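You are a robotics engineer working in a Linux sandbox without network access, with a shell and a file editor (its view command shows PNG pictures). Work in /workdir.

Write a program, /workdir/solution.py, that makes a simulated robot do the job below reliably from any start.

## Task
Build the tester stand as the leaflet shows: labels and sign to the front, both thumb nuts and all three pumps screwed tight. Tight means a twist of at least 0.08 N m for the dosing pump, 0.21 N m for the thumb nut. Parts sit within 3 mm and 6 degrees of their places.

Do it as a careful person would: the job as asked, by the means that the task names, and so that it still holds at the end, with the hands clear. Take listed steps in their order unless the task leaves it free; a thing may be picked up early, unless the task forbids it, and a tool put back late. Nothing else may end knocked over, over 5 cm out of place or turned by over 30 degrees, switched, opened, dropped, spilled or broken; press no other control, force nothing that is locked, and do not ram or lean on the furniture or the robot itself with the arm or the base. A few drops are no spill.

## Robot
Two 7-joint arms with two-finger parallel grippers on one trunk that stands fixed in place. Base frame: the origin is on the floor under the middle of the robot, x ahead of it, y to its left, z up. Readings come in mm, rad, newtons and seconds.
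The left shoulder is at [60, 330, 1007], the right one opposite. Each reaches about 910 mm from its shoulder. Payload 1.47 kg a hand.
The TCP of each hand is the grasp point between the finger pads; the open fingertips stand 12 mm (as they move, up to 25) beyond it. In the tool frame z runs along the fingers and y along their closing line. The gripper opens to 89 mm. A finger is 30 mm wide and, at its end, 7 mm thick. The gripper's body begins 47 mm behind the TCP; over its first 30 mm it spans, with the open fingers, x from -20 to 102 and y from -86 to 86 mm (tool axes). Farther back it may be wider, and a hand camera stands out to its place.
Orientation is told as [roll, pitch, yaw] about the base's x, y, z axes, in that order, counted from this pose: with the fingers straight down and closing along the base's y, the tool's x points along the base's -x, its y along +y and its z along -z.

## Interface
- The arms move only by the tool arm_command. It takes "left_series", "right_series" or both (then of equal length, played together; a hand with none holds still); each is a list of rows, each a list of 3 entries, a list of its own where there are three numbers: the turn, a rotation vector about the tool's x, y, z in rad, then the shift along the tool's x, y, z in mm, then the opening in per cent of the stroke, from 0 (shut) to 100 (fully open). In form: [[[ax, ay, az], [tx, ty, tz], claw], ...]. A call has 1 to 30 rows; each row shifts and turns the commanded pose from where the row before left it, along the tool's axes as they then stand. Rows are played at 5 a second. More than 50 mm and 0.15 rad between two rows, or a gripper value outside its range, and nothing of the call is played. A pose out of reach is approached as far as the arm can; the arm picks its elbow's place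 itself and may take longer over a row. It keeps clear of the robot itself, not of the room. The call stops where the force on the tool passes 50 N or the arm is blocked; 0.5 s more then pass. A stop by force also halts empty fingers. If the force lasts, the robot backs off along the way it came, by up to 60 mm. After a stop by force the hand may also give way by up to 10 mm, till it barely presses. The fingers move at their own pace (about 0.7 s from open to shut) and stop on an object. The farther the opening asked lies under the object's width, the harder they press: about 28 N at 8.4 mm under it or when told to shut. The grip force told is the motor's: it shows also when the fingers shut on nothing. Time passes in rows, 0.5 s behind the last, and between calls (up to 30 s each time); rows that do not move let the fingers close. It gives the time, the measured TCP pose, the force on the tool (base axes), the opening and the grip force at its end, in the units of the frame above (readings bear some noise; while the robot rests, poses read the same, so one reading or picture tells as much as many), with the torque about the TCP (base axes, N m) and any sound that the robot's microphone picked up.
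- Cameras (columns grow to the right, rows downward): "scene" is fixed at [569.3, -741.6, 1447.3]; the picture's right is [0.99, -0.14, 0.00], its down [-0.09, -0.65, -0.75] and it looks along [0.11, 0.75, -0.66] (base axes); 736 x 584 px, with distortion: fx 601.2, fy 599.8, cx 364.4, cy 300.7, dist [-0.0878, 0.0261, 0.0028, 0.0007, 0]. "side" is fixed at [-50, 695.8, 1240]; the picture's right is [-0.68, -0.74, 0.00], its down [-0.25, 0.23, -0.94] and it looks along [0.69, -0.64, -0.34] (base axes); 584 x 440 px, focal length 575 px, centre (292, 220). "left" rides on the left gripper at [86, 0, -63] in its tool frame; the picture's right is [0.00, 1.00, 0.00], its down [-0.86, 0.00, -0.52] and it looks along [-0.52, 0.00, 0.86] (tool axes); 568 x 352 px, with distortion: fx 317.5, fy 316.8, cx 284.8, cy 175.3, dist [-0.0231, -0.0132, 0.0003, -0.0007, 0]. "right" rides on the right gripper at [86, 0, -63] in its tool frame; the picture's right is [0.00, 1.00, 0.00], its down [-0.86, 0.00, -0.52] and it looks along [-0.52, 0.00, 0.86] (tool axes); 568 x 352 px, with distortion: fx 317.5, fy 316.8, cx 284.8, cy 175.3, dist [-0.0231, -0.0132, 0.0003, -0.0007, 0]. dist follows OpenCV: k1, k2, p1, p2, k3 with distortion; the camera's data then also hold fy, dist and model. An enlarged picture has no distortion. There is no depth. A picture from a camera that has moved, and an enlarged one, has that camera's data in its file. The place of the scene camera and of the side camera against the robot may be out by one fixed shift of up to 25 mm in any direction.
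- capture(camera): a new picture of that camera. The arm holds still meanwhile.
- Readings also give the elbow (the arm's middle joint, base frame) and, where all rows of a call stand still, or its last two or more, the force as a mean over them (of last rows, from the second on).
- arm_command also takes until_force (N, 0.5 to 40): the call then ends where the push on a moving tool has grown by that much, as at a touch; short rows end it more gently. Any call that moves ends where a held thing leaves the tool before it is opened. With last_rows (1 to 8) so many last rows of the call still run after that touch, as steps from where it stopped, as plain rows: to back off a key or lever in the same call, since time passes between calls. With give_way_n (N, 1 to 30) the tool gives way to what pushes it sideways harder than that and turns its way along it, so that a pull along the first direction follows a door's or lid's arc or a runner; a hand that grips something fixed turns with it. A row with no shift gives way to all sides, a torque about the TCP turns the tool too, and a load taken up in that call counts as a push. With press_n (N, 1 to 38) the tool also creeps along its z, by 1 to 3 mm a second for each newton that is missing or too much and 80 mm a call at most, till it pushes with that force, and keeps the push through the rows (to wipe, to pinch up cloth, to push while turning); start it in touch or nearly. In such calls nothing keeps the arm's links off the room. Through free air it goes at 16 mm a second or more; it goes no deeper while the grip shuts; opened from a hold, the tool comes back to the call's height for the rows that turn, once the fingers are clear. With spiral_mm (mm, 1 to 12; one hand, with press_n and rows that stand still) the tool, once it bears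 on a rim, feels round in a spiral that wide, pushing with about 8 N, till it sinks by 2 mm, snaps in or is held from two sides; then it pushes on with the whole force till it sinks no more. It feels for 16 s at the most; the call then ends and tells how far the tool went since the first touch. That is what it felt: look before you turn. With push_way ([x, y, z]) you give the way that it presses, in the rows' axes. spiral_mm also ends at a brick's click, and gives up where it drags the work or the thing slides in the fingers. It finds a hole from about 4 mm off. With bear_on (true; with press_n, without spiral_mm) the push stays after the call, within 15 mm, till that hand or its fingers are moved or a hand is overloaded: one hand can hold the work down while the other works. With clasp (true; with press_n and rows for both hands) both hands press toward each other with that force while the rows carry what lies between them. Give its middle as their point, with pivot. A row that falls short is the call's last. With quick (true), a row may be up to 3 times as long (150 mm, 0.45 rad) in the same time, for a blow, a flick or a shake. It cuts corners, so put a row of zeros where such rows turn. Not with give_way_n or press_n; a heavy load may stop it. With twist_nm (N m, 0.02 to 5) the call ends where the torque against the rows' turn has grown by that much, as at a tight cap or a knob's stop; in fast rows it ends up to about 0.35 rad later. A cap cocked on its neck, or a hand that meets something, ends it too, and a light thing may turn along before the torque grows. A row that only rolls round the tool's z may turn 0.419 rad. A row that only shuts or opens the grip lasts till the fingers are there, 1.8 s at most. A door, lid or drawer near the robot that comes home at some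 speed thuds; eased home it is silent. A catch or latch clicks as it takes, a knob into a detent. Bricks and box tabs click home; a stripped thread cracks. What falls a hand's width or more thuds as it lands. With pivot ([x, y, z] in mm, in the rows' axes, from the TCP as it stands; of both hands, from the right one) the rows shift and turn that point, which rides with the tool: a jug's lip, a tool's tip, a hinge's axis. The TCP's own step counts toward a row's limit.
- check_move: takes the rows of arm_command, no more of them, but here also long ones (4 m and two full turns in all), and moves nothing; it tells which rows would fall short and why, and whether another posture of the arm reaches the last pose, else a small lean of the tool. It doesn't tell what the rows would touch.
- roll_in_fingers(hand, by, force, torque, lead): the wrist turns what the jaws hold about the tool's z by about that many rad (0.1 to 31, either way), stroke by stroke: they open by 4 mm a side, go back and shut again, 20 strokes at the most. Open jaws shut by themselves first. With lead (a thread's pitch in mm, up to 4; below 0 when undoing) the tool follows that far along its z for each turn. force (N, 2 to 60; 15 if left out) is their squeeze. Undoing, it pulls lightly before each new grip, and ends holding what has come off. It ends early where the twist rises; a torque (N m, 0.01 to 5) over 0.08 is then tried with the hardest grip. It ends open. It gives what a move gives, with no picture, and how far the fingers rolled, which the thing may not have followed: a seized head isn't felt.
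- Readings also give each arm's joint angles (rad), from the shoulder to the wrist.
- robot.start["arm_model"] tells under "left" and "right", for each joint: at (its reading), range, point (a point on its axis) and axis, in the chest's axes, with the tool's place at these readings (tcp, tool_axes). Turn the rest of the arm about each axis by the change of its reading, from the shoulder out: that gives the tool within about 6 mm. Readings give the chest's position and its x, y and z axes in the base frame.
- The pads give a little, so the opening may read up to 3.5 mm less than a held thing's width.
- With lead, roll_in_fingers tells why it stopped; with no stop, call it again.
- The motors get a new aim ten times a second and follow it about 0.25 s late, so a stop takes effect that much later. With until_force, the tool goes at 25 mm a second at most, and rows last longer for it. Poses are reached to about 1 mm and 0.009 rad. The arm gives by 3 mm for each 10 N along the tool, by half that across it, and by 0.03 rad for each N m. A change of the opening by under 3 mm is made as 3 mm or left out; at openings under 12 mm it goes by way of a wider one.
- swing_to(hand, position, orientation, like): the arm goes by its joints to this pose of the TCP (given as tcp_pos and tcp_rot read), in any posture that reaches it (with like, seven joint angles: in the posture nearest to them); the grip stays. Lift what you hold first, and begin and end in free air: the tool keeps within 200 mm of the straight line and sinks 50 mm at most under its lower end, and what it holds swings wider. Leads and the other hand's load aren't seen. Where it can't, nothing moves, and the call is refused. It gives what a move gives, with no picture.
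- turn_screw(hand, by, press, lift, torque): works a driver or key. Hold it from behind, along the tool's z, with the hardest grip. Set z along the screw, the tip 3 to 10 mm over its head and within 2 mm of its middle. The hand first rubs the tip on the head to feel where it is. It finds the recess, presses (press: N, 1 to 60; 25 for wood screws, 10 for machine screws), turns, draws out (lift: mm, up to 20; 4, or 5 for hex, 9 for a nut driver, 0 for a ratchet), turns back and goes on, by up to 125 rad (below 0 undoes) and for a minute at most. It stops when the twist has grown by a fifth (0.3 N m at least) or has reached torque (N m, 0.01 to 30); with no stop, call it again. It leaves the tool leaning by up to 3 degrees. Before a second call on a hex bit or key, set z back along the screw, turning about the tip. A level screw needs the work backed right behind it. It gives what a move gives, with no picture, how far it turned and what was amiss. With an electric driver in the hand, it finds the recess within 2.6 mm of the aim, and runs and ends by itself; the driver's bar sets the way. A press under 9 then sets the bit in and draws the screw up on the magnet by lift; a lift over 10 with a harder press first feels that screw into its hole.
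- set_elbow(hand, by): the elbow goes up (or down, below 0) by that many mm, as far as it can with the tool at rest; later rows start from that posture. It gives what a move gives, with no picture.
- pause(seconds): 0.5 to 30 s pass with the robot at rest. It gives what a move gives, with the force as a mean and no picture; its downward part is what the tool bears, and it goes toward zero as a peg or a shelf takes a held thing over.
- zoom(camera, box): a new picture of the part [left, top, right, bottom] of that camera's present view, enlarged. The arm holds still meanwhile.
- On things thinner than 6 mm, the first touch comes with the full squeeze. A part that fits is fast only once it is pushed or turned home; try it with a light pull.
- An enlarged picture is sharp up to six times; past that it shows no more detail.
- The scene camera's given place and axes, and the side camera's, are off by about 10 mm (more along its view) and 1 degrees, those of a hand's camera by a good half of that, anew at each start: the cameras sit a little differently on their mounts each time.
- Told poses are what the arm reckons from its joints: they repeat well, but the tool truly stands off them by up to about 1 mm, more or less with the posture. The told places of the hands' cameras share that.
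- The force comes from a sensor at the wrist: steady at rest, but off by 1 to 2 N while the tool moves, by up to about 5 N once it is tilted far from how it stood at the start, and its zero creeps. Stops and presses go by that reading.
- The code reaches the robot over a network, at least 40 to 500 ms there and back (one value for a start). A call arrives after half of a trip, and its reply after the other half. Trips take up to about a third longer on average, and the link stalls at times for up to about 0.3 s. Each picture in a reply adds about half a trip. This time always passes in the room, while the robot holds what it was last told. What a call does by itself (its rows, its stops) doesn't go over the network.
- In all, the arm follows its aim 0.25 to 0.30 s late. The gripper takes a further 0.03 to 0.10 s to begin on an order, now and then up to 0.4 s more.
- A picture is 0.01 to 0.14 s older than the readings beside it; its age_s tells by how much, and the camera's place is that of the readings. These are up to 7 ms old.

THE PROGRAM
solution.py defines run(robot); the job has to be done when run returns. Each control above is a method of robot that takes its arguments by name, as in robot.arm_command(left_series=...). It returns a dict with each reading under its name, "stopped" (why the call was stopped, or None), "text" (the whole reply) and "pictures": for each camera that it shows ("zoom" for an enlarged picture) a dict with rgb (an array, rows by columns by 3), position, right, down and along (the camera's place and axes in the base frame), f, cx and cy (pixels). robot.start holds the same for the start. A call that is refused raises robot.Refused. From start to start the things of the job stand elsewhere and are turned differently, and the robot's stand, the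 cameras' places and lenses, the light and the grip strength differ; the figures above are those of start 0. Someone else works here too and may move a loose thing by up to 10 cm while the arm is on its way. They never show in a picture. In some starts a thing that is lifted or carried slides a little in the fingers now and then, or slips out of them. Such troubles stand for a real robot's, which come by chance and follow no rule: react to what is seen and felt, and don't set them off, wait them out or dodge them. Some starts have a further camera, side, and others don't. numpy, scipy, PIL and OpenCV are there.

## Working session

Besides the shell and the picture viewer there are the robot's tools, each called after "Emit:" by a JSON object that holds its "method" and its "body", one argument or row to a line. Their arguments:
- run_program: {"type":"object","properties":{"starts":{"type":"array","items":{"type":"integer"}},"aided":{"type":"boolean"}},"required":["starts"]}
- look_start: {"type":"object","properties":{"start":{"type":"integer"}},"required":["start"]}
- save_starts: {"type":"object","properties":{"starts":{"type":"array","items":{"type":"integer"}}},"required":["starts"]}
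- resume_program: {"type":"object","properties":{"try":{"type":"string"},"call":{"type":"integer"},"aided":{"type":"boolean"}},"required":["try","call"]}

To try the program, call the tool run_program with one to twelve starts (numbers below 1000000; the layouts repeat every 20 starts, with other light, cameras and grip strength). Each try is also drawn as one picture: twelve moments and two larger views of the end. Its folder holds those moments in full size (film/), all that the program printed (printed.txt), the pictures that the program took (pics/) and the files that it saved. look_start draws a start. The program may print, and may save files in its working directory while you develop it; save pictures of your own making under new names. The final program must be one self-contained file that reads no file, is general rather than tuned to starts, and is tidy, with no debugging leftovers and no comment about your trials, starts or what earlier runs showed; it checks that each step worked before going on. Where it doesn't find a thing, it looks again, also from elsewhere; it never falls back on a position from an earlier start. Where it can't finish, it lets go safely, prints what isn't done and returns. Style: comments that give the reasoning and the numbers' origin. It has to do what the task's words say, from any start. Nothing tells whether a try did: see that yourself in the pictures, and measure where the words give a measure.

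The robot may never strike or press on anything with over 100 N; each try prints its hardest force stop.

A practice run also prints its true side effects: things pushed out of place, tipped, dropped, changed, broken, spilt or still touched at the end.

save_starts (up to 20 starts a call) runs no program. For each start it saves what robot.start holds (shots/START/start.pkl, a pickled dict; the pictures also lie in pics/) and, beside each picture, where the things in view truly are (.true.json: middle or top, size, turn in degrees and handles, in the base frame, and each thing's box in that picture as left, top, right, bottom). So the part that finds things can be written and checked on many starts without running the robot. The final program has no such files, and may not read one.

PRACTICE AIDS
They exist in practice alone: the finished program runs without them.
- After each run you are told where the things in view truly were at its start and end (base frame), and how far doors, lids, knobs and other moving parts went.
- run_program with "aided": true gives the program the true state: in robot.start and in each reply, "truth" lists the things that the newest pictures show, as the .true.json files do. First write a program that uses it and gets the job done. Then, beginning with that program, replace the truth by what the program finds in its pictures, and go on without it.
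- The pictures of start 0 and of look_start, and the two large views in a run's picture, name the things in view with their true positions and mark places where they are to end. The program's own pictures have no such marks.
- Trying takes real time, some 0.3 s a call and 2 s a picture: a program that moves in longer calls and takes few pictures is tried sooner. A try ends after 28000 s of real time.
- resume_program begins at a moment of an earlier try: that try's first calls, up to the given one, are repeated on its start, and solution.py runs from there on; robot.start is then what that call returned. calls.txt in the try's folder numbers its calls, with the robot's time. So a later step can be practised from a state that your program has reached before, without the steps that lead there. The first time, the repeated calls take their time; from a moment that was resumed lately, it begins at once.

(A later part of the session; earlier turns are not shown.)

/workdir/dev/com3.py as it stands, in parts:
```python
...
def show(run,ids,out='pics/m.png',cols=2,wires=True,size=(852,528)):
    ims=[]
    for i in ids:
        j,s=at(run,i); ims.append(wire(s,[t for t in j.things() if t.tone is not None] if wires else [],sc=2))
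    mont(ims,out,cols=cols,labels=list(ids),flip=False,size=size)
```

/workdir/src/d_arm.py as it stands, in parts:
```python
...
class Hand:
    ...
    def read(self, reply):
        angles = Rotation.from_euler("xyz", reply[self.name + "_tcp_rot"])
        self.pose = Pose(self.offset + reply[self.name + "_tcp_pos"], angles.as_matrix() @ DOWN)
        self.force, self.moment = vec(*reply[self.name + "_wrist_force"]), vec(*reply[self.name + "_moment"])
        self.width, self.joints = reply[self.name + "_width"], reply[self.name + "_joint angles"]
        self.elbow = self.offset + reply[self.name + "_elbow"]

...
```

```bash
cd /workdir; cat src/e_find.py; sed -n 272,290p src/g_job.py
```

```text
# --------------------------------------------------------------------------------------------
# Finding parts in pictures
# --------------------------------------------------------------------------------------------

CELL = 3.0                                                  # mm to a cell of the top view
TOP_VIEW = np.stack(np.meshgrid(np.arange(497, 870, CELL), np.arange(-630, 631, CELL), indexing="ij"), -1)
SURE = 0.5              # share of a part's expected edges that must be found for it to count as seen
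PLAIN = 0.85            # above this share the edges alone are proof
FILLED = 0.55           # under it, this share of the part's surface has to show its colour too; gloss pales some


def at_height(xy, z):
    return np.concatenate([xy, np.full(xy.shape[:-1] + (1,), float(z))], -1)


def covered(shot, things):
    """Mask of the pixels that these things take up in a shot."""
    mask = np.zeros(shot.rgb.shape[:2], np.uint8)
    for thing in things:
        for solid in thing.solids:
            corners = (solid.lo + solid.hi) / 2 + (solid.hi - solid.lo + 2) / 2 * grid(*[(1, 1)] * 3)
            seen = shot.camera.inv(thing.place(shot)(corners))
            if seen[:, 2].min() > 5:
                cv2.fillConvexPoly(mask, cv2.convexHull(np.clip(shot.pixels(seen), -5e3, 5e3).astype(np.int32)), 1)
    return mask > 0


def above_bench(shot, part, others, bench):
    """For each pixel, how far it lies above the bench in the part's tone. Where nothing is known to stand, most is bare."""
    tone = part.tone(cv2.GaussianBlur(shot.rgb, (0, 0), 1.0)).astype(np.float32)
    uv = shot.project(at_height(TOP_VIEW[4::4, ::4], bench))
    uv = uv[shot.within(uv)]
    bare = uv[sample(covered(shot, others + [fingers(shot)]).astype(np.uint8), uv) == 0]
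    return tone - np.median(sample(tone, bare) if len(bare) > 20 else tone)


def likeness(shot, part, others, bench):
    """For each pixel, from 0 to 1, how much it has the part's colour."""
    above = above_bench(shot, part, others, bench)
    return np.clip(np.minimum(above - part.contrast[0], part.contrast[1] - above) / 0.15 + 0.5, 0, 1)


def slide(view, mask):
    return cv2.filter2D(view, -1, mask, borderType=cv2.BORDER_CONSTANT)


def candidates(shots, part, stances, others, bench):
    """Poses at which the part's colour fills its cross-sections and ends round them, the best first.

    A stance is a pose that gives the height and the axes. The pictures are laid out as top views at
    three heights within the part, and its cross-sections at these heights are slid over them.
    """
    layers = []
    for shot in shots:
        free = ~covered(shot, [fingers(shot)] + [o for o in others if o.tone is part.tone])
        layers.append(np.dstack([likeness(shot, part, others, bench) * free, free]).astype(np.float32))
    own, body, found = Thing(part.name, [s for s in part.solids if s.own]), part.body, []
    for stance in stances:
        radius = np.linalg.norm((body @ stance.R.T)[:, :2], axis=1).max()
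        heights = np.quantile((body @ stance.R.T)[:, 2], [0.2, 0.5, 0.8])
        views = np.zeros((3,) + TOP_VIEW.shape, np.float32)
        for view, height in zip(views, heights):
            for shot, layer in zip(shots, layers):
                uv = shot.project(at_height(TOP_VIEW, stance.p[2] + height))
                view += sample(layer, uv) * shot.within(uv)[..., None]
        cells = grid((radius + 10, CELL), (radius + 10, CELL))
        side = math.isqrt(len(cells))
        own.pose = Pose(R=stance.R)
        gaps = np.array([own.distance(at_height(cells, height)).reshape(side, side) for height in heights])
        masks = np.dstack(list(gaps < 1) + [np.abs(gaps.min(0) - 7) < 3]).astype(np.float32)
        best, best_yaw = np.zeros(TOP_VIEW.shape[:2]), np.zeros(TOP_VIEW.shape[:2])
        for yaw in yaws_to_try(part, stance)[0]:
            turned = cv2.warpAffine(masks, cv2.getRotationMatrix2D((side // 2, side // 2), yaw, 1), (side, side))
            *cores, halo = cv2.split(turned)
            inside = sum(slide(view, core) for view, core in zip(views, cores))
            around = slide(views.mean(0), halo)
            score = inside[..., 0] / np.maximum(inside[..., 1], 0.7 * np.sum(cores))
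            score -= 0.6 * around[..., 0] / np.maximum(around[..., 1], 0.3 * halo.sum())
            best_yaw[score > best], best = yaw, np.maximum(best, score)
        for _ in range(4):
            cell = np.unravel_index(best.argmax(), best.shape)
            if best[cell] > 0.2:
                found.append((best[cell], Pose(vec(*TOP_VIEW[cell], stance.p[2]), rz(best_yaw[cell]) @ stance.R)))
            best[np.linalg.norm(TOP_VIEW - TOP_VIEW[cell], axis=-1) < 25] = 0
    return sorted(found, key=lambda f: -f[0])


def yaws_to_try(part, stance):
    """Yaws for the search by colour, and further turns from the best of those for the search by edges."""
    period = part.period if stance.tilt < 45 else 360
    length = np.abs(stance.R @ (part.hi - part.lo))[:2].max()
    if length > 80:
        return np.arange(-period / 2, period / 2, 5.0), np.linspace(-5, 5, 7)
    return [0.0], np.arange(-period / 2, period / 2, period / 20) if period else [0.0]


def surface(solids, spacing):
    """Points all over the faces of solids, about `spacing` apart."""
    out = []
    for solid in solids:
        axes = [np.linspace(a, b, math.ceil((b - a) / spacing) + 1) for a, b in zip(solid.lo, solid.hi)]
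        points = np.stack(np.meshgrid(*axes), -1).reshape(-1, 3)
        points = points[Box(*zip(solid.lo, solid.hi)).distance(points) > -1e-6]
        if isinstance(solid, Rod):
            way = (points - solid.mid)[:, :2]
            points[:, :2] = solid.mid[:2] + unit(way) * np.abs(way).max(1, keepdims=True)
        out.append(points)
    return np.concatenate(out)


def refine(shots, part, others, spread=(3, 3, 0, 0, 0, 4), reaches=(3, 2, 2)):
    """Fit the part's pose to its edges, from where it is thought to be. Gives the share of edges found."""
    return agreement(fit([(s, part) for s in shots], [Free(part, "pose", spread)], others, reaches))


def home_in(shots, part, pose, turns, others, span=7.5):
    """Search the edges within `span` mm of a pose and at these turns from it, then fit."""
    poses = [Pose(pose.p, rz(yaw) @ pose.R) for yaw in turns]
    search(shots, part, poses, grid((span, 1.5), (span, 1.5), (0, 1)), others)
    return refine(shots, part, others)


def find(shots, part, others, bench):
    """The pose of a part that stands as it was laid out, or None if it isn't seen."""
    best, best_pose = 0.0, None
    for fill, pose in candidates(shots, part, [Pose((0, 0, bench + part.fixture))], others, bench):
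        if fill + 1 < best:
            break
        share = home_in(shots, part, pose, yaws_to_try(part, pose)[1], others)
        if share > SURE and overlap(part, others) < 0.2 and fill + share > best:
            best, best_pose = fill + share, part.pose
    return best_pose


def overlap(part, others):
    """The share of a part's surface that would lie inside other parts."""
    body = part.place()(part.body)
    return sum((other.distance(body) < -3).mean() for other in others if isinstance(other, Part) and other is not part)


def silhouette(shot, part, others, bench):
    """Mask of what has the part's colour, with labels, holes and glare spots filled in."""
    alike = [other for other in others if other.tone is part.tone and other is not part]
    mask = likeness(shot, part, others, bench) + part.glare(shot.rgb) > 0.5
    mask = (mask & ~covered(shot, alike + [fingers(shot)])).astype(np.uint8)
    return cv2.drawContours(mask, cv2.findContours(mask, cv2.RETR_EXTERNAL, cv2.CHAIN_APPROX_SIMPLE)[0], -1, 1, cv2.FILLED)


def filling(shots, part, others, bench):
    """The share of the part, as far as it is in view, that has its colour."""
    values = [np.zeros(3)]
    for shot in shots:
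        body = part.place(shot)(part.body)
        uv = shot.project(body)
        seen = shot.within(uv) & ~hidden(shot, body, [other for other in others if other is not part] + [fingers(shot)])
        mask = cv2.dilate(silhouette(shot, part, others, bench), np.ones((5, 5)))       # its border counts as inside
        values.append(sample(mask.astype(np.float32), uv[seen]))
    return float(np.concatenate(values).mean())


def recognised(shots, part, others, bench, share):
    """Whether a part is where a fit that found this share of its edges has put it. Edges may fit clutter by chance."""
    return share > PLAIN or (share > SURE and filling(shots, part, others, bench) > FILLED)


def straying(shot, part, middle, others, bench):
    """For each pixel, how far (mm, 15 at most) it lies outside the part's colour; 2 at most where that may be hidden."""
    mask, distance = silhouette(shot, part, others, bench), np.linalg.norm(middle - shot.camera.p)
    outside = np.minimum(cv2.distanceTransform(1 - mask, cv2.DIST_L2, 3) * distance / shot.focal[0], 15)
    uv = np.stack(np.meshgrid(np.arange(2, shot.size[0], 4), np.arange(2, shot.size[1], 4)), -1)
    behind = hidden(shot, shot.camera.p + (distance - 25) * shot.rays(uv).reshape(-1, 3), others + [fingers(shot)])
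    behind = cv2.resize(behind.reshape(uv.shape[:2]).astype(np.uint8), mask.shape[::-1])
    return np.where(behind, np.minimum(outside, 2), outside).astype(np.float32)


def tumble(shots, maps, part, middle, stance, bench, count):
    """Poses near a point that keep the part within its colour, the best first: level in a stance, or (None) anyhow.

    Many poses start in random attitudes; each tries ever smaller random steps and keeps those that are better.
    """
    chance, each, tries = np.random.default_rng(1), np.arange(count), 10
    points = chance.permutation(part.body)[:120] - part.middle
    radius, free = np.linalg.norm(points, axis=1).max(), vec(1, 1, 1) if stance is None else EZ
    places = middle + chance.normal(size=(count, 3)) * 0.2 * radius
    axes = turn(chance.normal(size=(count, 3)) * 9 * free) @ (stance or Pose()).R
    for size in np.geomspace(0.3 * radius, 0.4, 36):
        steps = chance.normal(size=(count, tries, 6)) * size * (np.arange(tries) > 0)[:, None]
        places = places[:, None] + 0.5 * steps[..., :3]
        axes = turn(steps[..., 3:].reshape(-1, 3) * free / radius).reshape(count, tries, 3, 3) @ axes[:, None]
        cloud = places[:, :, None] + points @ axes.swapaxes(-1, -2)
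        costs = np.maximum(bench - cloud[..., 2], 0) + sum(sample(m, shot.project(cloud)) for shot, m in zip(shots, maps))
        best = costs.mean(-1).argmin(1)
        places, axes, costs = places[each, best], axes[each, best], costs.mean(-1)[each, best]
    return [Pose(places[k] - axes[k] @ part.middle, axes[k]) for k in np.argsort(costs)]


def ground(points, others, bench):
    """The height of what is under each point. A point that is deep in a thing is taken to be beside it."""
    heights = np.full(len(points), bench)
    for other in others:
        local = other.place().inv(points)
        for solid in other.bulk if other.place().R[2, 2] > 0.95 else []:
            above = local[:, 2] - solid.hi[2]
            over = (solid.distance(at_height(local[:, :2], solid.hi[2] - 1)) < 0) & (above > -14)
            heights[over] = np.maximum(heights, points[:, 2] - above)[over]
    return heights


def settled(part, others, bench):
    """The pose in which a part would come to rest from where it is, without sliding.

    Its centre sinks as far as it can while no point goes under what is below it: for small tilts, a linear program.
    A tilt has to gain 2 mm to a radian, so that round things don't roll for nothing.
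    """
    pose, body = part.pose, surface(part.solids, 3.4)       # closer than the base's walls are thick
    for limit in (0.3, 0.2, 0.1, 0.03):
        points, centre = pose(body), pose(part.body.mean(0))
        (x, y, _), gaps = (points - centre).T, points[:, 2] - ground(points, others, bench)
        near = gaps < gaps.min() + 2 * limit * np.hypot(x, y).max()
        rise, *tilts = linprog([1, 2, 2, 2, 2], -np.stack([x * 0 + 1, y, -x, -y, x], 1)[near], gaps[near],
                               bounds=[(None, None)] + [(0, limit)] * 4).x
        tip = turn(vec(tilts[0] - tilts[2], tilts[1] - tilts[3], 0))
        pose = Pose(centre + tip @ (pose.p - centre) + rise * EZ, tip @ pose.R)
    return pose


def find_fallen(shots, part, rough, others, bench):
    """The pose of a part that lies anyhow near a rough one, or None if it isn't seen there."""
    middle, best, best_pose = rough(part.middle), 0.0, None
    maps = [straying(shot, part, middle, others, bench) for shot in shots]
    level = [tumble(shots, maps, part, middle, stance, bench, 16)[0] for stance in part.stances]
    askew = []
    for pose in tumble(shots, maps, part, middle, None, bench, 64):
        if len(askew) < 3 and all(pose.R[:, 2] @ other.R[:, 2] < 0.94 for other in askew):
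            askew.append(pose)
    for pose, free in [(pose, False) for pose in level] + [(pose, True) for pose in level + askew + [rough]]:
        # A block looks the same from both faces, and is taken to lie the right way up.
        part.pose = pose @ Pose(2 * part.middle, ry(180)) if part.period == 180 and pose.R[2, 2] < 0 else pose
        for resting in (False, True) if free else (True,):
            if resting:
                for reaches in ((8, 5), (3, 2, 2)):
                    part.pose = settled(part, others, bench)
                    share = refine(shots, part, others, (5, 5, 0.3, 0.3, 0.3, 10), reaches)
            else:
                share = refine(shots, part, others, (5, 5, 8, 10, 10, 10), (8, 5, 3, 2, 2))
            if not recognised(shots, part, others, bench, share) or overlap(part, others) > 0.2:
                continue
            # More freedom always fits a little better, and a pose is less likely the farther it is from rest.
            unrest = np.linalg.norm(settled(part, others, bench)(part.body) - part.pose(part.body), axis=1).mean()
            merit = share + filling(shots, part, others, bench) - overlap(part, others) - min(unrest, 6) / 30 - 0.05 * (not resting)
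            note("cand", part.name, resting, "share %.2f unrest %.1f merit %.2f" % (share, unrest, merit), part.pose, np.round(part.pose.R[:, 2], 1))
            if merit > best:
                best, best_pose = merit, part.pose
    if best_pose is not None and not part.period:       # a round part's turn isn't seen: level its y, where it is gripped
        x, y, z = best_pose.R[:, 2]
        return Pose(best_pose.p, rz(math.degrees(math.atan2(y, x))) @ ry(math.degrees(math.acos(np.clip(z, -1, 1)))))
    return best_pose


def find_fingers(hand, shots):
    """Shift the camera's mount, which may be 15 mm off its told place, till the fingers fit the pictures."""
    seen = fingers(shots[0])
    search(shots, seen, [Pose()], grid((15, 1.5), (12, 1.5), (20, 2)), [])
    hand.mount = hand.mount.shifted(-seen.pose.p)
    fit([(s, fingers(s)) for s in shots], [Free(hand, "mount", (9, 9, 9, 0, 0, 0))], [], (3, 2, 2))


def calibrate(hand, shots, base, others):
    """Fit the camera's mount and the base's pose to views of the base from several sides, and to the fingers."""
    rough, outlines = base.pose, []
    for shot in shots:
        # Each view is matched on its own first: a mount that is off by a degree moves the base by 5 mm,
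        # which is more than the distance between its many parallel edges.
        home_in([shot], base, rough, np.linspace(-3, 3, 7), others, span=12)
        free = Free(base, "pose", (4, 4, 6, 1, 1, 2))
        views = fit([(shot, base), (shot, fingers(shot))], [free], others, (3, 2, 2))
        outlines += views if agreement(views) > SURE else []
    base.pose = rough
    frees = [Free(hand, "mount", (5, 5, 5, 1, 1, 1)), Free(base, "pose", (9, 9, 9, 0, 0, 3))]
    if outlines:
        solve(outlines, frees, (30, 15, 8, 4, 2))
    pairs = [(shot, thing) for shot in shots for thing in (base, fingers(shot))]
    frees += [Free(shot, "tool", (0.5, 0.5, 0.5, 0.1, 0.1, 0.1)) for shot in shots]     # the arm's error in each posture
    return agreement([o for o in fit(pairs, frees, others, (2, 1.5, 1.5)) if o.thing is base])


def face_label(shots, bottle, others, bench):
    """Turn a bottle's model by quarter turns till its label is on the side that lacks the bottle's colour.

    In the bottle's tone a label lies below the bench and a bare side 0.3 or more above it, but both
    grow pale when seen at a slant. Gives False if the pictures show neither the label nor three bare sides.
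    """
    mid, half = (bottle.label.lo + bottle.label.hi) / 2, (bottle.label.hi - bottle.label.lo) / 2
    patch, sides = mid + 0.7 * half * grid((0, 1), (1, 0.25), (1, 0.25)), [bottle.pose @ Pose(R=rz(90 * k)) for k in range(4)]
    tones, squarest = np.full(4, np.nan), np.full(4, 0.25)
    for shot in shots:
        above, around = above_bench(shot, bottle, others, bench), [o for o in others if o is not bottle] + [fingers(shot)]
        for k, side in enumerate(sides):
            facing, uv = unit(shot.camera.p - side(mid)) @ -side.R[:, 0], shot.project(side(patch))
            seen = shot.within(uv) & ~hidden(shot, side(patch), around)
            if facing > squarest[k] and seen.mean() > 0.4:
                tones[k], squarest[k] = np.median(sample(above, uv[seen])), facing
    choices = np.flatnonzero(tones < 0.05 if (tones < 0.05).any() else ~(tones > 0.25))
    if len(choices) == 1:
        bottle.pose = sides[choices[0]]
    return len(choices) == 1
        self.sight(part, closely=part.misses > 0)
        hand.settle(tool(part.depth + 3))
        self.lower(part, seat.up(above), tool(-3))
        return seat

    def recover(self, part):
        """After trouble: bring the hands up into free air, and note whether the part is still held."""
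        for hand in self.hands:
            if hand.load and abs(hand.width - hand.load.width) > FIT:
                hand.load.pose, hand.load.holder, hand.load.lost, hand.load = hand.load.place(), None, True, None
            if hand not in self.parked:
                if not hand.load and hand.opening < part.opening:
                    hand.set_opening(part.opening)
                if hand.pose(hand.foot())[2] < self.bench + 170:
                    hand.go(hand.pose.up(part.depth + 10) if hand.load else hand.pose.drawn(APPROACH), step=15.0)

    def persist(self, part, step, *arguments):
        """Do a step of the leaflet, looking afresh and trying again when something goes wrong."""
        for _ in range(TRIES):
```

```bash
cd /workdir; dev/T 063_start135 556 580; cat dev/com3.py
```

```text
556 r n=16  (748.9, -230.7, 938.7; yaw -171.6, tilt 11.9) F[ 0.3  0.1 -0.3] w=88.8
557 capt r shot 72
   # refine ('dosing pump', (754.6, -230.3, 831.6; yaw 0.6, tilt 0.0)) 0.86 
558 r n=1  (748.9, -230.3, 938.7; yaw -171.6, tilt 11.9) F[ 0.4  0.1 -0.2] w=42.8
559 r n=2  (748.6, -229.5, 922.3; yaw -172.1, tilt 11.8) F[ 0.   0.6 -0.1] w=42.8
560 r n=15 {'until_force': 4.0} (749.3, -229.1, 868.0; yaw -172.1, tilt 11.8) F[ 0.7  0.3 -0.5] w=42.8
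561 r n=1  (749.4, -229.5, 868.1; yaw -171.8, tilt 12.0) F[0.2 0.4 0.1] w=30.4
562 r n=24 {'until_force': 12.0} (748.8, -230.0, 959.6; yaw -171.9, tilt 12.1) F[ 0.4  0.  -0.6] w=23.6
   # PRINT HARNESS dosing pump slide 6 turn 0
563 r n=23  (697.1, 67.4, 994.4; yaw -172.3, tilt 16.3) F[ 0.  -0.1 -0.3] w=23.6
564 capt r shot 73
   # refine ('dosing pump', (-1.4, -0.0, 30.4; yaw -172.7, tilt 12.0)) 0.2 
565 l n=21  (576.7, 152.1, 1030.3; yaw -35.1, tilt 29.0) F[0.1 0.1 0.2] w=88.8
566 capt l shot 74
567 l n=21  (479.4, 399.9, 1022.0; yaw -179.7, tilt 0.3) F[-0.2 -0.1  0.2] w=88.8
   # refine ('dosing pump', (-2.8, -0.0, 30.9; yaw -172.7, tilt 11.9)) 0.41 
   # refine ('dosing pump', (2.9, -0.1, 38.2; yaw -173.2, tilt 24.1)) 0.55 
   # refine ('dosing pump', (-0.5, -0.3, 49.8; yaw -172.5, tilt 7.9)) 0.93 
   # SIGHT error dosing pump (4.6, 0.9, -12.7; yaw -0.0, tilt 4.1)
   # PRINT trouble: the dosing pump has slid in the fingers
568 r n=1  (697.2, 67.2, 994.8; yaw -172.3, tilt 16.2) F[0.1 0.2 0.2] w=42.8 | heard: thud
   # ==== LOCATE 1 dosing pump call 568 shot 75
569 r n=25  (578.8, 78.8, 992.7; yaw -0.1, tilt 3.9) F[ 0.9  0.5 -0.3] w=88.8 | heard: thud
570 capt r shot 75
   # refine ('dosing pump', (799.6, -262.2, 755.1; yaw 163.5, tilt 90.0)) 0.0 
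   # refine ('dosing pump', (799.6, -262.2, 755.1; yaw 163.5, tilt 90.0)) 0.0 
   # refine ('dosing pump', (798.2, -250.5, 755.1; yaw 125.2, tilt 90.0)) 0.0 
   # refine ('dosing pump', (798.2, -250.5, 755.1; yaw 125.2, tilt 90.0)) 0.0 
   # refine ('dosing pump', (814.5, -268.7, 757.6; yaw 121.0, tilt 80.3)) 0.0 
   # refine ('dosing pump', (814.5, -268.7, 757.6; yaw 121.0, tilt 80.3)) 0.0 
   # refine ('dosing pump', (819.3, -274.3, 757.6; yaw 150.9, tilt 80.3)) 0.0 
   # refine ('dosing pump', (819.3, -274.3, 757.6; yaw 150.9, tilt 80.3)) 0.0 
   # refine ('dosing pump', (806.8, -262.3, 755.1; yaw 140.9, tilt 88.3)) 0.0 
   # refine ('dosing pump', (806.8, -262.3, 755.1; yaw 140.9, tilt 88.3)) 0.0 
   # refine ('dosing pump', (799.6, -262.2, 758.5; yaw 163.5, tilt 90.0)) 0.0 
   # refine ('dosing pump', (799.6, -262.2, 755.1; yaw 163.5, tilt 90.0)) 0.0 
   # refine ('dosing pump', (799.6, -262.2, 755.1; yaw 163.5, tilt 90.0)) 0.0 
   # refine ('dosing pump', (798.2, -250.5, 755.2; yaw 125.3, tilt 90.0)) 0.0 
   # refine ('dosing pump', (798.2, -250.5, 755.1; yaw 125.2, tilt 90.0)) 0.0 
   # refine ('dosing pump', (798.2, -250.5, 755.1; yaw 125.2, tilt 90.0)) 0.0 
   # refine ('dosing pump', (814.6, -268.8, 760.5; yaw 139.6, tilt 90.0)) 0.0 
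   # refine ('dosing pump', (814.5, -268.7, 757.6; yaw 121.0, tilt 80.3)) 0.0 
   # refine ('dosing pump', (814.5, -268.7, 757.6; yaw 121.0, tilt 80.3)) 0.0 
   # refine ('dosing pump', (819.4, -274.3, 756.0; yaw 132.4, tilt 90.0)) 0.0 
   # refine ('dosing pump', (819.3, -274.3, 757.6; yaw 150.9, tilt 80.3)) 0.0 
   # refine ('dosing pump', (819.3, -274.3, 757.6; yaw 150.9, tilt 80.3)) 0.0 
   # refine ('dosing pump', (806.9, -262.3, 763.7; yaw 140.8, tilt 90.0)) 0.0 
   # refine ('dosing pump', (806.8, -262.3, 755.1; yaw 140.9, tilt 88.3)) 0.0 
   # refine ('dosing pump', (806.8, -262.3, 755.1; yaw 140.9, tilt 88.3)) 0.0 
   # refine ('dosing pump', (815.6, -272.6, 755.3; yaw 130.0, tilt 85.1)) 0.0 
   # refine ('dosing pump', (815.7, -272.9, 757.5; yaw 131.6, tilt 80.4)) 0.0 
   # refine ('dosing pump', (815.7, -272.9, 757.5; yaw 131.6, tilt 80.4)) 0.0 
   # refine ('dosing pump', (808.1, -264.4, 751.5; yaw -29.0, tilt 39.4)) 0.0 
   # refine ('dosing pump', (811.3, -269.0, 760.3; yaw -42.5, tilt 76.1)) 0.0 
   # refine ('dosing pump', (810.3, -270.1, 755.1; yaw -59.9, tilt 90.0)) 0.0 
   # refine ('dosing pump', (791.7, -252.3, 769.5; yaw -24.7, tilt 56.6)) 0.0 
   # refine ('dosing pump', (792.8, -254.7, 755.1; yaw -54.3, tilt 85.0)) 0.0 
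   # refine ('dosing pump', (792.8, -254.8, 755.1; yaw -67.4, tilt 89.5)) 0.0 
   # refine ('dosing pump', (800.0, -255.0, 769.1; yaw -50.0, tilt 90.0)) 0.0 
   # refine ('dosing pump', (800.1, -255.0, 755.1; yaw -38.5, tilt 86.8)) 0.0 
   # refine ('dosing pump', (800.1, -255.0, 755.1; yaw -38.5, tilt 86.8)) 0.0 
   # refine ('dosing pump', (785.9, -244.8, 755.1; yaw 150.9, tilt 90.0)) 0.0 
   # refine ('dosing pump', (785.9, -244.8, 755.1; yaw 150.9, tilt 90.0)) 0.0 
   # refine ('dosing pump', (793.1, -244.1, 755.1; yaw 117.8, tilt 90.0)) 0.0 
   # refine ('dosing pump', (793.1, -244.1, 755.1; yaw 117.8, tilt 90.0)) 0.0 
   # refine ('dosing pump', (792.6, -246.8, 757.6; yaw -63.5, tilt 80.3)) 0.0 
   # refine ('dosing pump', (792.6, -246.8, 757.6; yaw -63.5, tilt 80.3)) 0.0 
   # refine ('dosing pump', (795.1, -248.2, 757.6; yaw -35.1, tilt 80.3)) 0.0 
   # refine ('dosing pump', (795.1, -248.2, 757.6; yaw -35.1, tilt 80.3)) 0.0 
   # refine ('dosing pump', (790.3, -249.6, 757.5; yaw -28.3, tilt 80.4)) 0.0 
   # refine ('dosing pump', (790.3, -249.6, 757.5; yaw -28.3, tilt 80.4)) 0.0 
   # refine ('dosing pump', (785.9, -244.8, 768.2; yaw 150.9, tilt 90.0)) 0.0 
   # refine ('dosing pump', (785.9, -244.8, 755.1; yaw 150.9, tilt 90.0)) 0.0 
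   # refine ('dosing pump', (785.9, -244.8, 755.1; yaw 150.9, tilt 90.0)) 0.0 
   # refine ('dosing pump', (793.1, -244.1, 759.9; yaw 117.8, tilt 90.0)) 0.0 
   # refine ('dosing pump', (793.1, -244.1, 755.1; yaw 117.8, tilt 90.0)) 0.0 
   # refine ('dosing pump', (793.1, -244.1, 755.1; yaw 117.8, tilt 90.0)) 0.0 
   # refine ('dosing pump', (792.5, -246.6, 759.9; yaw -45.0, tilt 90.0)) 0.0 
   # refine ('dosing pump', (792.6, -246.8, 757.6; yaw -63.5, tilt 80.3)) 0.0 
   # refine ('dosing pump', (792.6, -246.8, 757.6; yaw -63.5, tilt 80.3)) 0.0 
   # refine ('dosing pump', (795.0, -248.1, 755.6; yaw -53.7, tilt 90.0)) 0.0 
   # refine ('dosing pump', (795.1, -248.2, 757.6; yaw -35.1, tilt 80.3)) 0.0 
   # refine ('dosing pump', (795.1, -248.2, 757.6; yaw -35.1, tilt 80.3)) 0.0 
   # refine ('dosing pump', (790.3, -249.6, 759.2; yaw -28.7, tilt 90.0)) 0.0 
   # refine ('dosing pump', (790.3, -249.6, 757.5; yaw -28.3, tilt 80.4)) 0.0 
   # refine ('dosing pump', (790.3, -249.6, 757.5; yaw -28.3, tilt 80.4)) 0.0 
   # refine ('dosing pump', (738.6, -192.5, 756.7; yaw 58.1, tilt 56.5)) 0.49 
   # refine ('dosing pump', (740.9, -188.5, 764.1; yaw -167.6, tilt 73.1)) 0.25 
   # refine ('dosing pump', (741.1, -185.7, 763.5; yaw -147.7, tilt 70.1)) 0.25 
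   # refine ('dosing pump', (776.6, -232.7, 785.7; yaw -92.0, tilt 44.3)) 0.0 
   # refine ('dosing pump', (787.7, -240.3, 777.6; yaw -102.7, tilt 0.0)) 0.0 
   # refine ('dosing pump', (787.7, -240.3, 777.6; yaw -102.7, tilt 0.0)) 0.0 
   # refine ('dosing pump', (746.1, -198.4, 745.6; yaw -86.7, tilt 31.5)) 0.74 
   # cand dosing pump False share 0.74 unrest 12.8 merit 1.48 (746.1, -198.4, 745.6; yaw -86.7, tilt 31.5) [-0.3  0.4  0.9]
   # refine ('dosing pump', (754.0, -195.5, 761.0; yaw -44.6, tilt 82.4)) 0.58 
   # refine ('dosing pump', (757.1, -197.7, 761.2; yaw -33.6, tilt 89.9)) 0.62 
   # cand dosing pump True share 0.62 unrest 0.0 merit 1.56 (757.1, -197.7, 761.2; yaw -33.6, tilt 89.9) [-0.8  0.6 -0. ]
   # refine ('dosing pump', (779.0, -231.0, 769.1; yaw 125.0, tilt 90.0)) 0.0 
   # refine ('dosing pump', (779.1, -232.0, 760.8; yaw 84.1, tilt 74.8)) 0.0 
   # refine ('dosing pump', (779.1, -232.0, 760.8; yaw 84.1, tilt 74.8)) 0.0 
571 r n=30  (710.2, -154.0, 907.8; yaw 134.7, tilt 4.1) F[ 0.9  0.4 -0.2] w=88.8
572 r n=11  (753.6, -231.9, 879.5; yaw 60.1, tilt 4.2) F[0.5 0.1 0.1] w=88.8
573 capt r shot 76
574 r n=30  (753.8, -185.0, 903.1; yaw -89.9, tilt 3.8) F[ 0.7  0.9 -0.7] w=88.8
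575 r n=9  (754.2, -173.5, 879.3; yaw -44.9, tilt 4.1) F[ 1.   0.6 -1.2] w=88.8
576 capt r shot 77
   # refine ('dosing pump', (773.0, -213.4, 763.5; yaw -12.6, tilt 80.3)) 0.42 
   # refine ('dosing pump', (770.9, -215.3, 763.6; yaw -15.2, tilt 80.3)) 0.46 
   # refine ('dosing pump', (771.9, -217.9, 761.0; yaw -49.5, tilt 89.9)) 0.4 
   # refine ('dosing pump', (772.6, -216.7, 763.6; yaw -68.5, tilt 80.2)) 0.36 
   # refine ('dosing pump', (772.8, -212.4, 763.6; yaw 154.1, tilt 80.0)) 0.36 
   # refine ('dosing pump', (772.8, -213.1, 763.6; yaw 152.1, tilt 80.0)) 0.37 
   # refine ('dosing pump', (746.1, -190.8, 763.5; yaw -40.5, tilt 80.3)) 0.42 
   # refine ('dosing pump', (745.7, -190.2, 763.6; yaw -44.6, tilt 80.3)) 0.5 
   # refine ('dosing pump', (774.4, -215.6, 763.6; yaw 161.9, tilt 80.3)) 0.34 
   # refine ('dosing pump', (774.9, -217.1, 763.6; yaw 162.1, tilt 80.3)) 0.34 
   # refine ('dosing pump', (772.0, -210.1, 798.4; yaw -50.5, tilt 83.4)) 0.35 
   # refine ('dosing pump', (769.3, -215.1, 763.6; yaw -10.2, tilt 80.2)) 0.35 
   # refine ('dosing pump', (769.5, -216.1, 763.6; yaw -11.2, tilt 80.2)) 0.45 
   # refine ('dosing pump', (766.5, -228.0, 795.7; yaw -67.5, tilt 85.0)) 0.32 
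   # refine ('dosing pump', (771.7, -218.8, 761.6; yaw -54.9, tilt 87.8)) 0.32 
   # refine ('dosing pump', (772.3, -217.2, 761.9; yaw -53.5, tilt 87.0)) 0.43 
   # refine ('dosing pump', (774.2, -207.5, 796.3; yaw 179.9, tilt 82.1)) 0.24 
   # refine ('dosing pump', (771.4, -213.2, 763.5; yaw 136.4, tilt 80.2)) 0.32 
   # refine ('dosing pump', (770.6, -213.8, 763.6; yaw 134.1, tilt 80.3)) 0.35 
   # refine ('dosing pump', (743.1, -192.1, 749.3; yaw -68.4, tilt 89.6)) 0.54 
   # cand dosing pump False share 0.54 unrest 10.8 merit 1.05 (743.1, -192.1, 749.3; yaw -68.4, tilt 89.6) [ 0.4 -0.9  0. ]
   # refine ('dosing pump', (742.0, -189.9, 763.7; yaw -40.2, tilt 80.3)) 0.29 
   # refine ('dosing pump', (742.0, -190.0, 763.6; yaw -43.3, tilt 80.3)) 0.31 
   # refine ('dosing pump', (771.0, -220.7, 748.2; yaw 158.9, tilt 88.9)) 0.38 
   # refine ('dosing pump', (771.1, -224.9, 763.6; yaw 147.0, tilt 80.1)) 0.35 
   # refine ('dosing pump', (770.6, -225.9, 763.6; yaw 146.4, tilt 80.1)) 0.38 
   # refine ('dosing pump', (768.4, -215.8, 790.6; yaw -27.6, tilt 48.9)) 0.26 
   # refine ('dosing pump', (770.5, -216.5, 844.2; yaw -24.4, tilt 48.9)) 0.04 
   # refine ('dosing pump', (772.0, -219.7, 847.0; yaw -55.1, tilt 82.8)) 0.06 
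   # refine ('dosing pump', (769.4, -216.6, 795.8; yaw -41.1, tilt 88.2)) 0.32 
   # refine ('dosing pump', (770.3, -215.3, 760.8; yaw -30.6, tilt 77.6)) 0.35 
   # refine ('dosing pump', (770.8, -216.8, 761.2; yaw -44.5, tilt 89.9)) 0.44 
   # refine ('dosing pump', (776.7, -215.4, 788.0; yaw -24.8, tilt 67.3)) 0.27 
   # refine ('dosing pump', (772.7, -216.7, 760.7; yaw -31.5, tilt 78.5)) 0.32 
   # refine ('dosing pump', (772.5, -217.4, 761.1; yaw -48.1, tilt 90.0)) 0.45 
   # refine ('dosing pump', (755.4, -197.5, 761.9; yaw -39.2, tilt 87.7)) 0.35 
   # refine ('dosing pump', (754.9, -197.9, 761.3; yaw -40.9, tilt 89.9)) 0.31 
   # refine ('dosing pump', (754.7, -198.0, 761.1; yaw -41.6, tilt 90.0)) 0.34 
   # found dosing pump (743.1, -192.1, 749.3; yaw -68.4, tilt 89.6) [ 0.4 -0.9  0. ]
   # PRINT trouble: no hand can bring the dosing pump from where it is to its place
577 r n=6  (754.0, -174.3, 950.2; yaw -45.0, tilt 5.1) F[ 0.6  0.6 -0.5] w=88.8
   # ==== LOCATE 2 dosing pump call 577 shot 78
578 r n=8  (613.2, -163.4, 991.3; yaw -0.1, tilt 4.1) F[0.2 0.6 0. ] w=88.8
579 capt r shot 78
   # refine ('dosing pump', (765.3, -402.0, 761.1; yaw -62.0, tilt 90.0)) 0.0 
   # refine ('dosing pump', (765.3, -402.0, 761.1; yaw -62.0, tilt 90.0)) 0.0 
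   # refine ('dosing pump', (771.1, -405.1, 763.6; yaw -70.1, tilt 80.3)) 0.0 
   # refine ('dosing pump', (770.7, -403.4, 763.6; yaw -77.2, tilt 80.2)) 0.0 
   # refine ('dosing pump', (753.7, -393.7, 764.8; yaw -57.4, tilt 74.4)) 0.0 
   # refine ('dosing pump', (753.7, -393.7, 764.8; yaw -57.4, tilt 74.4)) 0.0 
   # refine ('dosing pump', (760.4, -404.5, 763.6; yaw 113.2, tilt 80.3)) 0.0 
   # refine ('dosing pump', (760.5, -404.5, 763.6; yaw 113.2, tilt 80.3)) 0.0 
   # refine ('dosing pump', (747.0, -388.4, 763.5; yaw -34.5, tilt 80.4)) 0.0 
   # refine ('dosing pump', (747.0, -388.4, 763.5; yaw -34.5, tilt 80.4)) 0.0 
   # refine ('dosing pump', (765.3, -402.0, 767.2; yaw -62.1, tilt 90.0)) 0.0 
   # refine ('dosing pump', (765.3, -402.0, 761.1; yaw -62.0, tilt 90.0)) 0.0 
   # refine ('dosing pump', (765.3, -402.0, 761.1; yaw -62.0, tilt 90.0)) 0.0 
   # refine ('dosing pump', (766.3, -404.6, 767.8; yaw -45.9, tilt 87.4)) 0.55 
   # cand dosing pump False share 0.55 unrest 8.3 merit 1.23 (766.3, -404.6, 767.8; yaw -45.9, tilt 87.4) [-0.6  0.8  0. ]
   # refine ('dosing pump', (771.9, -407.4, 762.6; yaw -57.1, tilt 84.5)) 0.0 
   # refine ('dosing pump', (772.5, -407.1, 763.6; yaw -70.7, tilt 80.2)) 0.0 
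   # refine ('dosing pump', (753.3, -393.3, 755.1; yaw -29.6, tilt 90.0)) 0.0 
   # refine ('dosing pump', (753.7, -393.7, 764.8; yaw -57.4, tilt 74.4)) 0.0 
   # refine ('dosing pump', (753.7, -393.7, 764.8; yaw -57.4, tilt 74.4)) 0.0 
   # refine ('dosing pump', (757.3, -405.4, 758.6; yaw 103.2, tilt 90.0)) 0.0 
   # refine ('dosing pump', (760.0, -407.2, 763.6; yaw 124.3, tilt 80.3)) 0.0 
   # refine ('dosing pump', (760.0, -406.5, 763.6; yaw 125.0, tilt 80.3)) 0.0 
   # refine ('dosing pump', (747.1, -388.4, 755.4; yaw -34.9, tilt 90.0)) 0.0 
   # refine ('dosing pump', (747.0, -388.4, 763.5; yaw -34.5, tilt 80.4)) 0.0 
   # refine ('dosing pump', (747.0, -388.4, 763.5; yaw -34.5, tilt 80.4)) 0.0 
   # refine ('dosing pump', (754.3, -393.2, 756.4; yaw 120.9, tilt 56.8)) 0.0 
   # refine ('dosing pump', (757.2, -390.8, 763.6; yaw 138.0, tilt 80.3)) 0.57 
   # refine ('dosing pump', (758.1, -391.1, 764.3; yaw 139.8, tilt 76.7)) 0.59 
   # cand dosing pump True share 0.59 unrest 0.6 merit 1.40 (758.1, -391.1, 764.3; yaw 139.8, tilt 76.7) [-0.7  0.7 -0.2]
   # refine ('dosing pump', (755.1, -390.8, 750.4; yaw -53.0, tilt 17.9)) 0.0 
   # refine ('dosing pump', (758.2, -395.1, 847.5; yaw -63.0, tilt 45.5)) 0.16 
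   # refine ('dosing pump', (761.1, -398.9, 846.0; yaw -60.9, tilt 67.7)) 0.17 
   # refine ('dosing pump', (757.5, -392.5, 746.1; yaw -36.7, tilt 5.9)) 0.0 
   # refine ('dosing pump', (755.8, -382.3, 857.2; yaw -39.5, tilt 30.8)) 0.11 
   # refine ('dosing pump', (747.6, -377.6, 846.8; yaw -48.3, tilt 77.6)) 0.18 
   # refine ('dosing pump', (773.0, -405.0, 755.1; yaw 120.0, tilt 90.0)) 0.0 
   # refine ('dosing pump', (773.3, -406.8, 764.8; yaw 69.5, tilt 67.8)) 0.0 
   # refine ('dosing pump', (773.3, -406.8, 764.8; yaw 69.5, tilt 67.8)) 0.0 
580 r n=30  (713.5, -363.5, 920.0; yaw 134.8, tilt 4.2) F[ 0.4  0.6 -0.3] w=88.8
exec(open('/workdir/dev/com2.py').read())
def note(*a): print(*a)
class FakeRobot:
    start=pickle.load(open('/workdir/shots/0/start.pkl','rb'))
def setstate(job,st):
    H={h.name:h for h in job.hands}; H['base']=job.base; H[None]=None
    for h,(p,R,w,o,mp,mR,pk) in zip(job.hands,st['hands']):
        h.pose=Pose(p,R); h.width=w; h.opening=o; h.mount=Pose(mp,mR); h.load=None
    for q,(pose,who,lost,lab) in zip([job.base]+job.parts,st['parts']):
        q.pose=None if pose is None else Pose(*pose); q.holder=H[who]; q.lost=lost
        if lab is not None: q.label.drawn=lab
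        if who in('left','right'): H[who].load=q
    job.bench=st['bench']
    for h,o in zip(job.hands,st.get('offs',[np.zeros(3)]*2)): h.shoulder=h.shoulder+o-h.offset; h.offset=o
    job.parked={h for h,x in zip(job.hands,st['hands']) if x[6]}
    if st['fix']:
        keep=[(q,q.pose) for q in job.parts]
        for q in job.parts: q.pose=Pose(np.random.rand(3))
        job.set_fixtures()
        for q,p in keep: q.pose=p
        for f,p in zip(job.fixtures,st['fix']): f.pose=Pose(*p)
        job.plate.home=job.fixtures[0].pose; job.sign.home=job.fixtures[1].pose
_C={}
def logof(run):
    if run not in _C:
        _C[run]=pickle.load(open(f'/workdir/runs/{run}/log.pkl','rb'))
        for f in sorted(glob.glob(f'/workdir/runs/{run}/log[0-9]*.pkl')): _C[run][0].extend(pickle.load(open(f,'rb')))
    return _C[run]
def at(run,i):
    """job and shot at shot i"""
    L,CK=logof(run); n,hn,st,pic,tr=L[i]; job=Job(FakeRobot); setstate(job,st)
    if pic['rgb'].ndim<3: pic=dict(pic,rgb=cv2.imdecode(pic['rgb'],1))
    return job,Shot(pic,job.hands[hn=='right'])
def show(run,ids,out='pics/m.png',cols=2,wires=True,size=(852,528)):
    ims=[]
    for i in ids:
        j,s=at(run,i); ims.append(wire(s,[t for t in j.things() if t.tone is not None] if wires else [],sc=2))
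    mont(ims,out,cols=cols,labels=list(ids),flip=False,size=size)
```

```bash
cd /workdir; sed -i 's/grep -v "# arc\\|# align None"/grep -v "# arc\\|# align None\\|# cand\\|${NOREF:-# refine}"/' dev/T; cat dev/T | tail -1 | cut -c1-200; grep -n "HARNESS\|trouble\|Given" runs/063_start139/printed.txt | cut -c1-150; n=$(grep "HARNESS locking" runs/063_start139/printed.txt | grep -o '^\[[0-9]*' | tr -d '['); dev/T 063_start139 $((n-2)) $((n+22))
```

```text
awk -v a=$2 -v b=$3 '/^[0-9]+ /{n=$1} n>=a && n<=b' /workdir/runs/$1/trace.txt | grep -v "# arc\|# align None\|# cand\|${NOREF:-# refine}" | sed 's/ q\[[^]]*\]//; s/ t=[0-9.]*//; s/arm_ //; s/ cpu [0-
1:[54] HARNESS orange bottle slide 9 turn 2
2:[110] HARNESS locking plate slide 3 turn -12
3:[115] trouble: the locking plate has slid in the fingers
4:[124] trouble: no hand can bring the locking plate from where it is to its place
5:[216] trouble: the locking plate is not where it was
6:[233] trouble: the fingers shut to 38.9 mm on the locking plate
7:[248] trouble: the locking plate is not where it was
8:[371] trouble: the locking plate is not where it was
9:[399] trouble: the fingers met something above the locking plate
10:[417] trouble: no hand can bring the locking plate from where it is to its place
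11:[446] trouble: the fingers shut to 35.1 mm on the locking plate
12:[458] trouble: no hand can bring the locking plate from where it is to its place
13:[458] Given up: the locking plate could not be fitted. Not done: locking plate, thumb nut, thumb nut, dosing pump, d
108 l n=15 {'until_force': 4.0} (684.3, 332.0, 775.5; yaw 90.1, tilt 0.1) F[-0.1  0.3  0. ] w=60.0
109 l n=1  (684.7, 332.4, 776.2; yaw 90.1, tilt 0.4) F[0.2 1.  1.3] w=48.1
110 l n=10 {'until_force': 12.0} (684.9, 331.2, 810.1; yaw 90.1, tilt 0.4) F[-0.2  0.5 -1.6] w=48.1
   # PRINT HARNESS locking plate slide 3 turn -12
111 l n=25  (707.3, 4.5, 906.2; yaw 91.4, tilt 11.7) F[-6.7  1.1 -1.3] w=48.4
112 capt l shot 24
113 r n=19  (617.3, -111.7, 1012.0; yaw 50.0, tilt 28.9) F[-0.1 -0.3  0.3] w=88.7
114 capt r shot 25
115 r n=19  (480.8, -401.0, 1020.8; yaw -179.8, tilt 0.2) F[-0.2 -0.3  0.4] w=88.7
   # SIGHT error locking plate (-0.2, -0.6, -5.1; yaw 0.5, tilt 2.0)
   # PRINT trouble: the locking plate has slid in the fingers
116 l n=4  (708.0, 5.2, 944.1; yaw 90.0, tilt 12.5) F[-0.1  0.6 -0.4] w=36.0 STOP row 4 (left hand): the held thing left the tool; the commanded pose is now the measured one
   # plan locking plate left grip (0.2, 3.2, 24.8; yaw 89.5, tilt 2.2) tool (708.0, 5.2, 944.1; yaw 90.0, tilt 12.5) to (684.5, 329.6, 755.5; yaw -0.0, tilt 0.0) (684.7, 332.7, 780.3; yaw 89
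117 l n=20  (684.6, 332.7, 805.1; yaw 89.5, tilt 2.2) F[-0.3  0.5  0.1] w=36.0
118 l n=9 {'until_force': 4.0} (684.6, 332.5, 775.7; yaw 89.4, tilt 2.2) F[-0.2  0.7  0.2] w=36.0
119 l n=1  (684.6, 332.6, 775.9; yaw 89.5, tilt 2.2) F[-0.2  0.7  0.1] w=60.0
120 l n=5  (684.7, 332.9, 846.0; yaw 89.4, tilt 2.2) F[-0.2  0.6  0. ] w=60.0
   # ==== LOCATE 0 locking plate call 120 shot 26
121 l n=11  (560.1, 297.7, 991.1; yaw 14.9, tilt 4.1) F[-0.1  0.6 -0.1] w=88.7
122 capt l shot 26
123 l n=13  (695.6, 261.6, 982.2; yaw 100.4, tilt 6.1) F[-0.1  0.5  0.4] w=88.7
124 capt l shot 27
   # found locking plate (804.7, 288.2, 850.0; yaw 137.5, tilt 52.3) [0.7 0.4 0.6]
   # PRINT trouble: no hand can bring the locking plate from where it is to its place
   # ==== LOCATE 1 locking plate call 124 shot 28
125 l n=13  (681.9, 258.1, 991.3; yaw 14.7, tilt 3.9) F[ 0.   0.6 -0.2] w=88.7
126 capt l shot 28
127 l n=9  (614.2, -49.8, 946.3; yaw 60.0, tilt 4.3) F[0.1 0.5 0.3] w=88.7
128 capt l shot 29
129 l n=30  (616.6, 67.2, 946.6; yaw -75.0, tilt 4.2) F[0.1 0.5 0. ] w=88.7
130 l n=3  (616.4, 75.7, 946.8; yaw -60.1, tilt 4.2) F[0.  0.4 0.1] w=88.7
131 capt l shot 30
132 l n=30  (537.9, 169.6, 980.5; yaw 74.9, tilt 4.0) F[0.  0.3 0. ] w=88.7
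```

```bash
cd /workdir; grep -n "met something" runs/063_start13*/printed.txt | cut -c1-150; n=$(grep "met something" runs/063_start133/printed.txt | head -1| grep -o '^\[[0-9]*' | tr -d '['); dev/T 063_start133 $((n-16)) $((n+3))
```

```text
runs/063_start133/printed.txt:3:[595] trouble: the fingers met something above the dosing pump
runs/063_start133/printed.txt:4:[651] trouble: the fingers met something above the dosing pump
runs/063_start133/printed.txt:5:[710] trouble: the fingers met something above the dosing pump
runs/063_start135/printed.txt:9:[423] trouble: the fingers met something above the dosing pump
runs/063_start139/printed.txt:9:[399] trouble: the fingers met something above the locking plate
579 l n=2  (711.1, 71.1, 876.7; yaw -4.7, tilt 0.3) F[-0.8  0.1 -0.3] w=30.9
580 l n=2  (711.1, 71.4, 876.7; yaw -6.8, tilt 0.3) F[-0.8  0.4 -0.3] w=30.9
581 l n=2  (711.2, 71.2, 876.7; yaw -9.1, tilt 0.2) F[-1.   0.9 -0.2] w=30.9
582 l n=2  (711.2, 71.2, 876.7; yaw -11.2, tilt 0.2) F[-1.3  0.9 -0.3] w=30.9
   # stroke dosing pump (11.1, 72.3, 106.7; yaw -18.5, tilt 0.1) 739 True
583 l n=1  (711.1, 70.9, 876.9; yaw -11.7, tilt 0.2) F[-0.9  0.3 -0.4] w=42.9
584 l n=5  (710.9, 71.5, 947.2; yaw -11.7, tilt 1.3) F[-1.1  0.1 -0.2] w=42.9
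   # TIGHT dosing pump turned 739 yaw -19
585 l n=5  (590.0, 74.2, 952.0; yaw 0.1, tilt 23.9) F[-0.4 -0.2 -0.7] w=88.8
586 capt l shot 69
   # check dosing pump False 0.4 -0.3 (-0.2, -0.3, -0.4; yaw 0.5, tilt 0.1)
587 l n=30  (692.3, 100.6, 965.7; yaw -138.1, tilt 13.9) F[-1.3  0.3  0.4] w=88.8
588 l n=7  (713.6, 106.3, 968.4; yaw -93.6, tilt 14.1) F[-1.3  0.  -0.3] w=88.8
589 capt l shot 70
   # nozzle 78.1 0.89
590 l n=26  (711.2, 71.2, 948.7; yaw 85.6, tilt 1.5) F[-0.8  0.4 -0.1] w=42.9
591 capt l shot 71
592 l n=2  (710.6, 73.0, 921.9; yaw 85.7, tilt 0.2) F[-1.1  0.3 -0.2] w=42.9
593 l n=12 {'until_force': 4.0} (710.9, 72.0, 908.6; yaw 85.7, tilt 0.2) F[-1.1  0.3  0.1] w=42.9 STOP row 6 (left hand): touch
594 l n=2  (711.1, 72.0, 910.6; yaw 85.7, tilt 0.2) F[-1.   0.1 -0.5] w=42.9
595 l n=18 {'until_force': 4.0} (710.5, 72.0, 908.9; yaw 85.7, tilt 0.2) F[-1.4  0.2  0.4] w=42.9 STOP row 4 (left hand): touch
   # PRINT trouble: the fingers met something above the dosing pump
596 l n=6  (709.9, 73.0, 979.2; yaw 85.6, tilt 3.4) F[-1.1  0.2 -0.4] w=42.9
597 l n=13  (595.7, 66.8, 952.3; yaw 0.1, tilt 23.9) F[-0.2 -0.4 -0.4] w=88.8
598 capt l shot 72
   # check dosing pump False 0.7 -0.1 (-0.5, 0.1, -0.3; yaw 1.6, tilt 0.5)
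```

```bash
cd /workdir; grep -n "nozzle\|TIGHT\|trouble" runs/063_start133/trace.txt | cut -c1-120 | sed -n 3,60p; cat > /tmp/v.py <<'E'
exec(open('/workdir/dev/com3.py').read())
show('063_start133',[69,70,71,72])
E
python3 /tmp/v.py; cat src/b_vision.py | sed -n '/^def search/,/^$/p'
```

```text
448:   # nozzle -3.8 0.99
467:   # nozzle 1.6 0.96
518:   # TIGHT dosing pump turned 739 yaw -17
529:   # nozzle -15.1 1.0
573:   # nozzle 30.3 0.93
590:   # nozzle -0.2 0.97
632:   # TIGHT dosing pump turned 721 yaw -2
643:   # nozzle -3.7 0.99
688:   # nozzle -0.8 0.86
737:   # TIGHT dosing pump turned 714 yaw 6
748:   # nozzle -1.9 1.0
783:   # nozzle -4.2 0.9
802:   # nozzle 0.6 0.89
843:   # TIGHT dosing pump turned 739 yaw -19
854:   # nozzle 78.1 0.89
863:   # PRINT trouble: the fingers met something above the dosing pump
875:   # nozzle -13.9 0.98
892:   # nozzle -8.3 0.76
911:   # nozzle 1.2 0.78
929:   # TIGHT dosing pump turned 25 yaw -23
940:   # nozzle 89.8 0.97
949:   # PRINT trouble: the fingers met something above the dosing pump
961:   # nozzle -17.9 1.0
980:   # nozzle -4.6 0.74
999:   # nozzle 1.1 0.76
1018:   # TIGHT dosing pump turned 25 yaw -24
1029:   # nozzle 90.8 0.97
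1038:   # PRINT trouble: the fingers met something above the dosing pump
1050:   # nozzle -18.0 1.0
1067:   # nozzle -4.9 0.71
1096:   # TIGHT dosing pump turned 22 yaw -27
1107:   # nozzle -17.7 1.0
1151:   # nozzle 28.0 0.88
1168:   # nozzle 1.7 0.86
1209:   # TIGHT dosing pump turned 722 yaw 0
1220:   # nozzle -1.9 0.95
1324:   # PRINT trouble: the sign is not in its seat
1349:   # PRINT trouble: the sign is not in its seat
1374:   # PRINT trouble: the sign is not in its seat
1400:   # PRINT trouble: the sign is not in its seat
1425:   # PRINT trouble: the sign is not in its seat
1450:   # PRINT trouble: the sign is not in its seat
1476:   # PRINT trouble: the sign is not in its seat
1501:   # PRINT trouble: the sign is not in its seat
def search(shots, thing, poses, shifts, others, blur=1.3):
    """Put the thing at the best of all poses x shifts, judged by the edges that it would have there.
```

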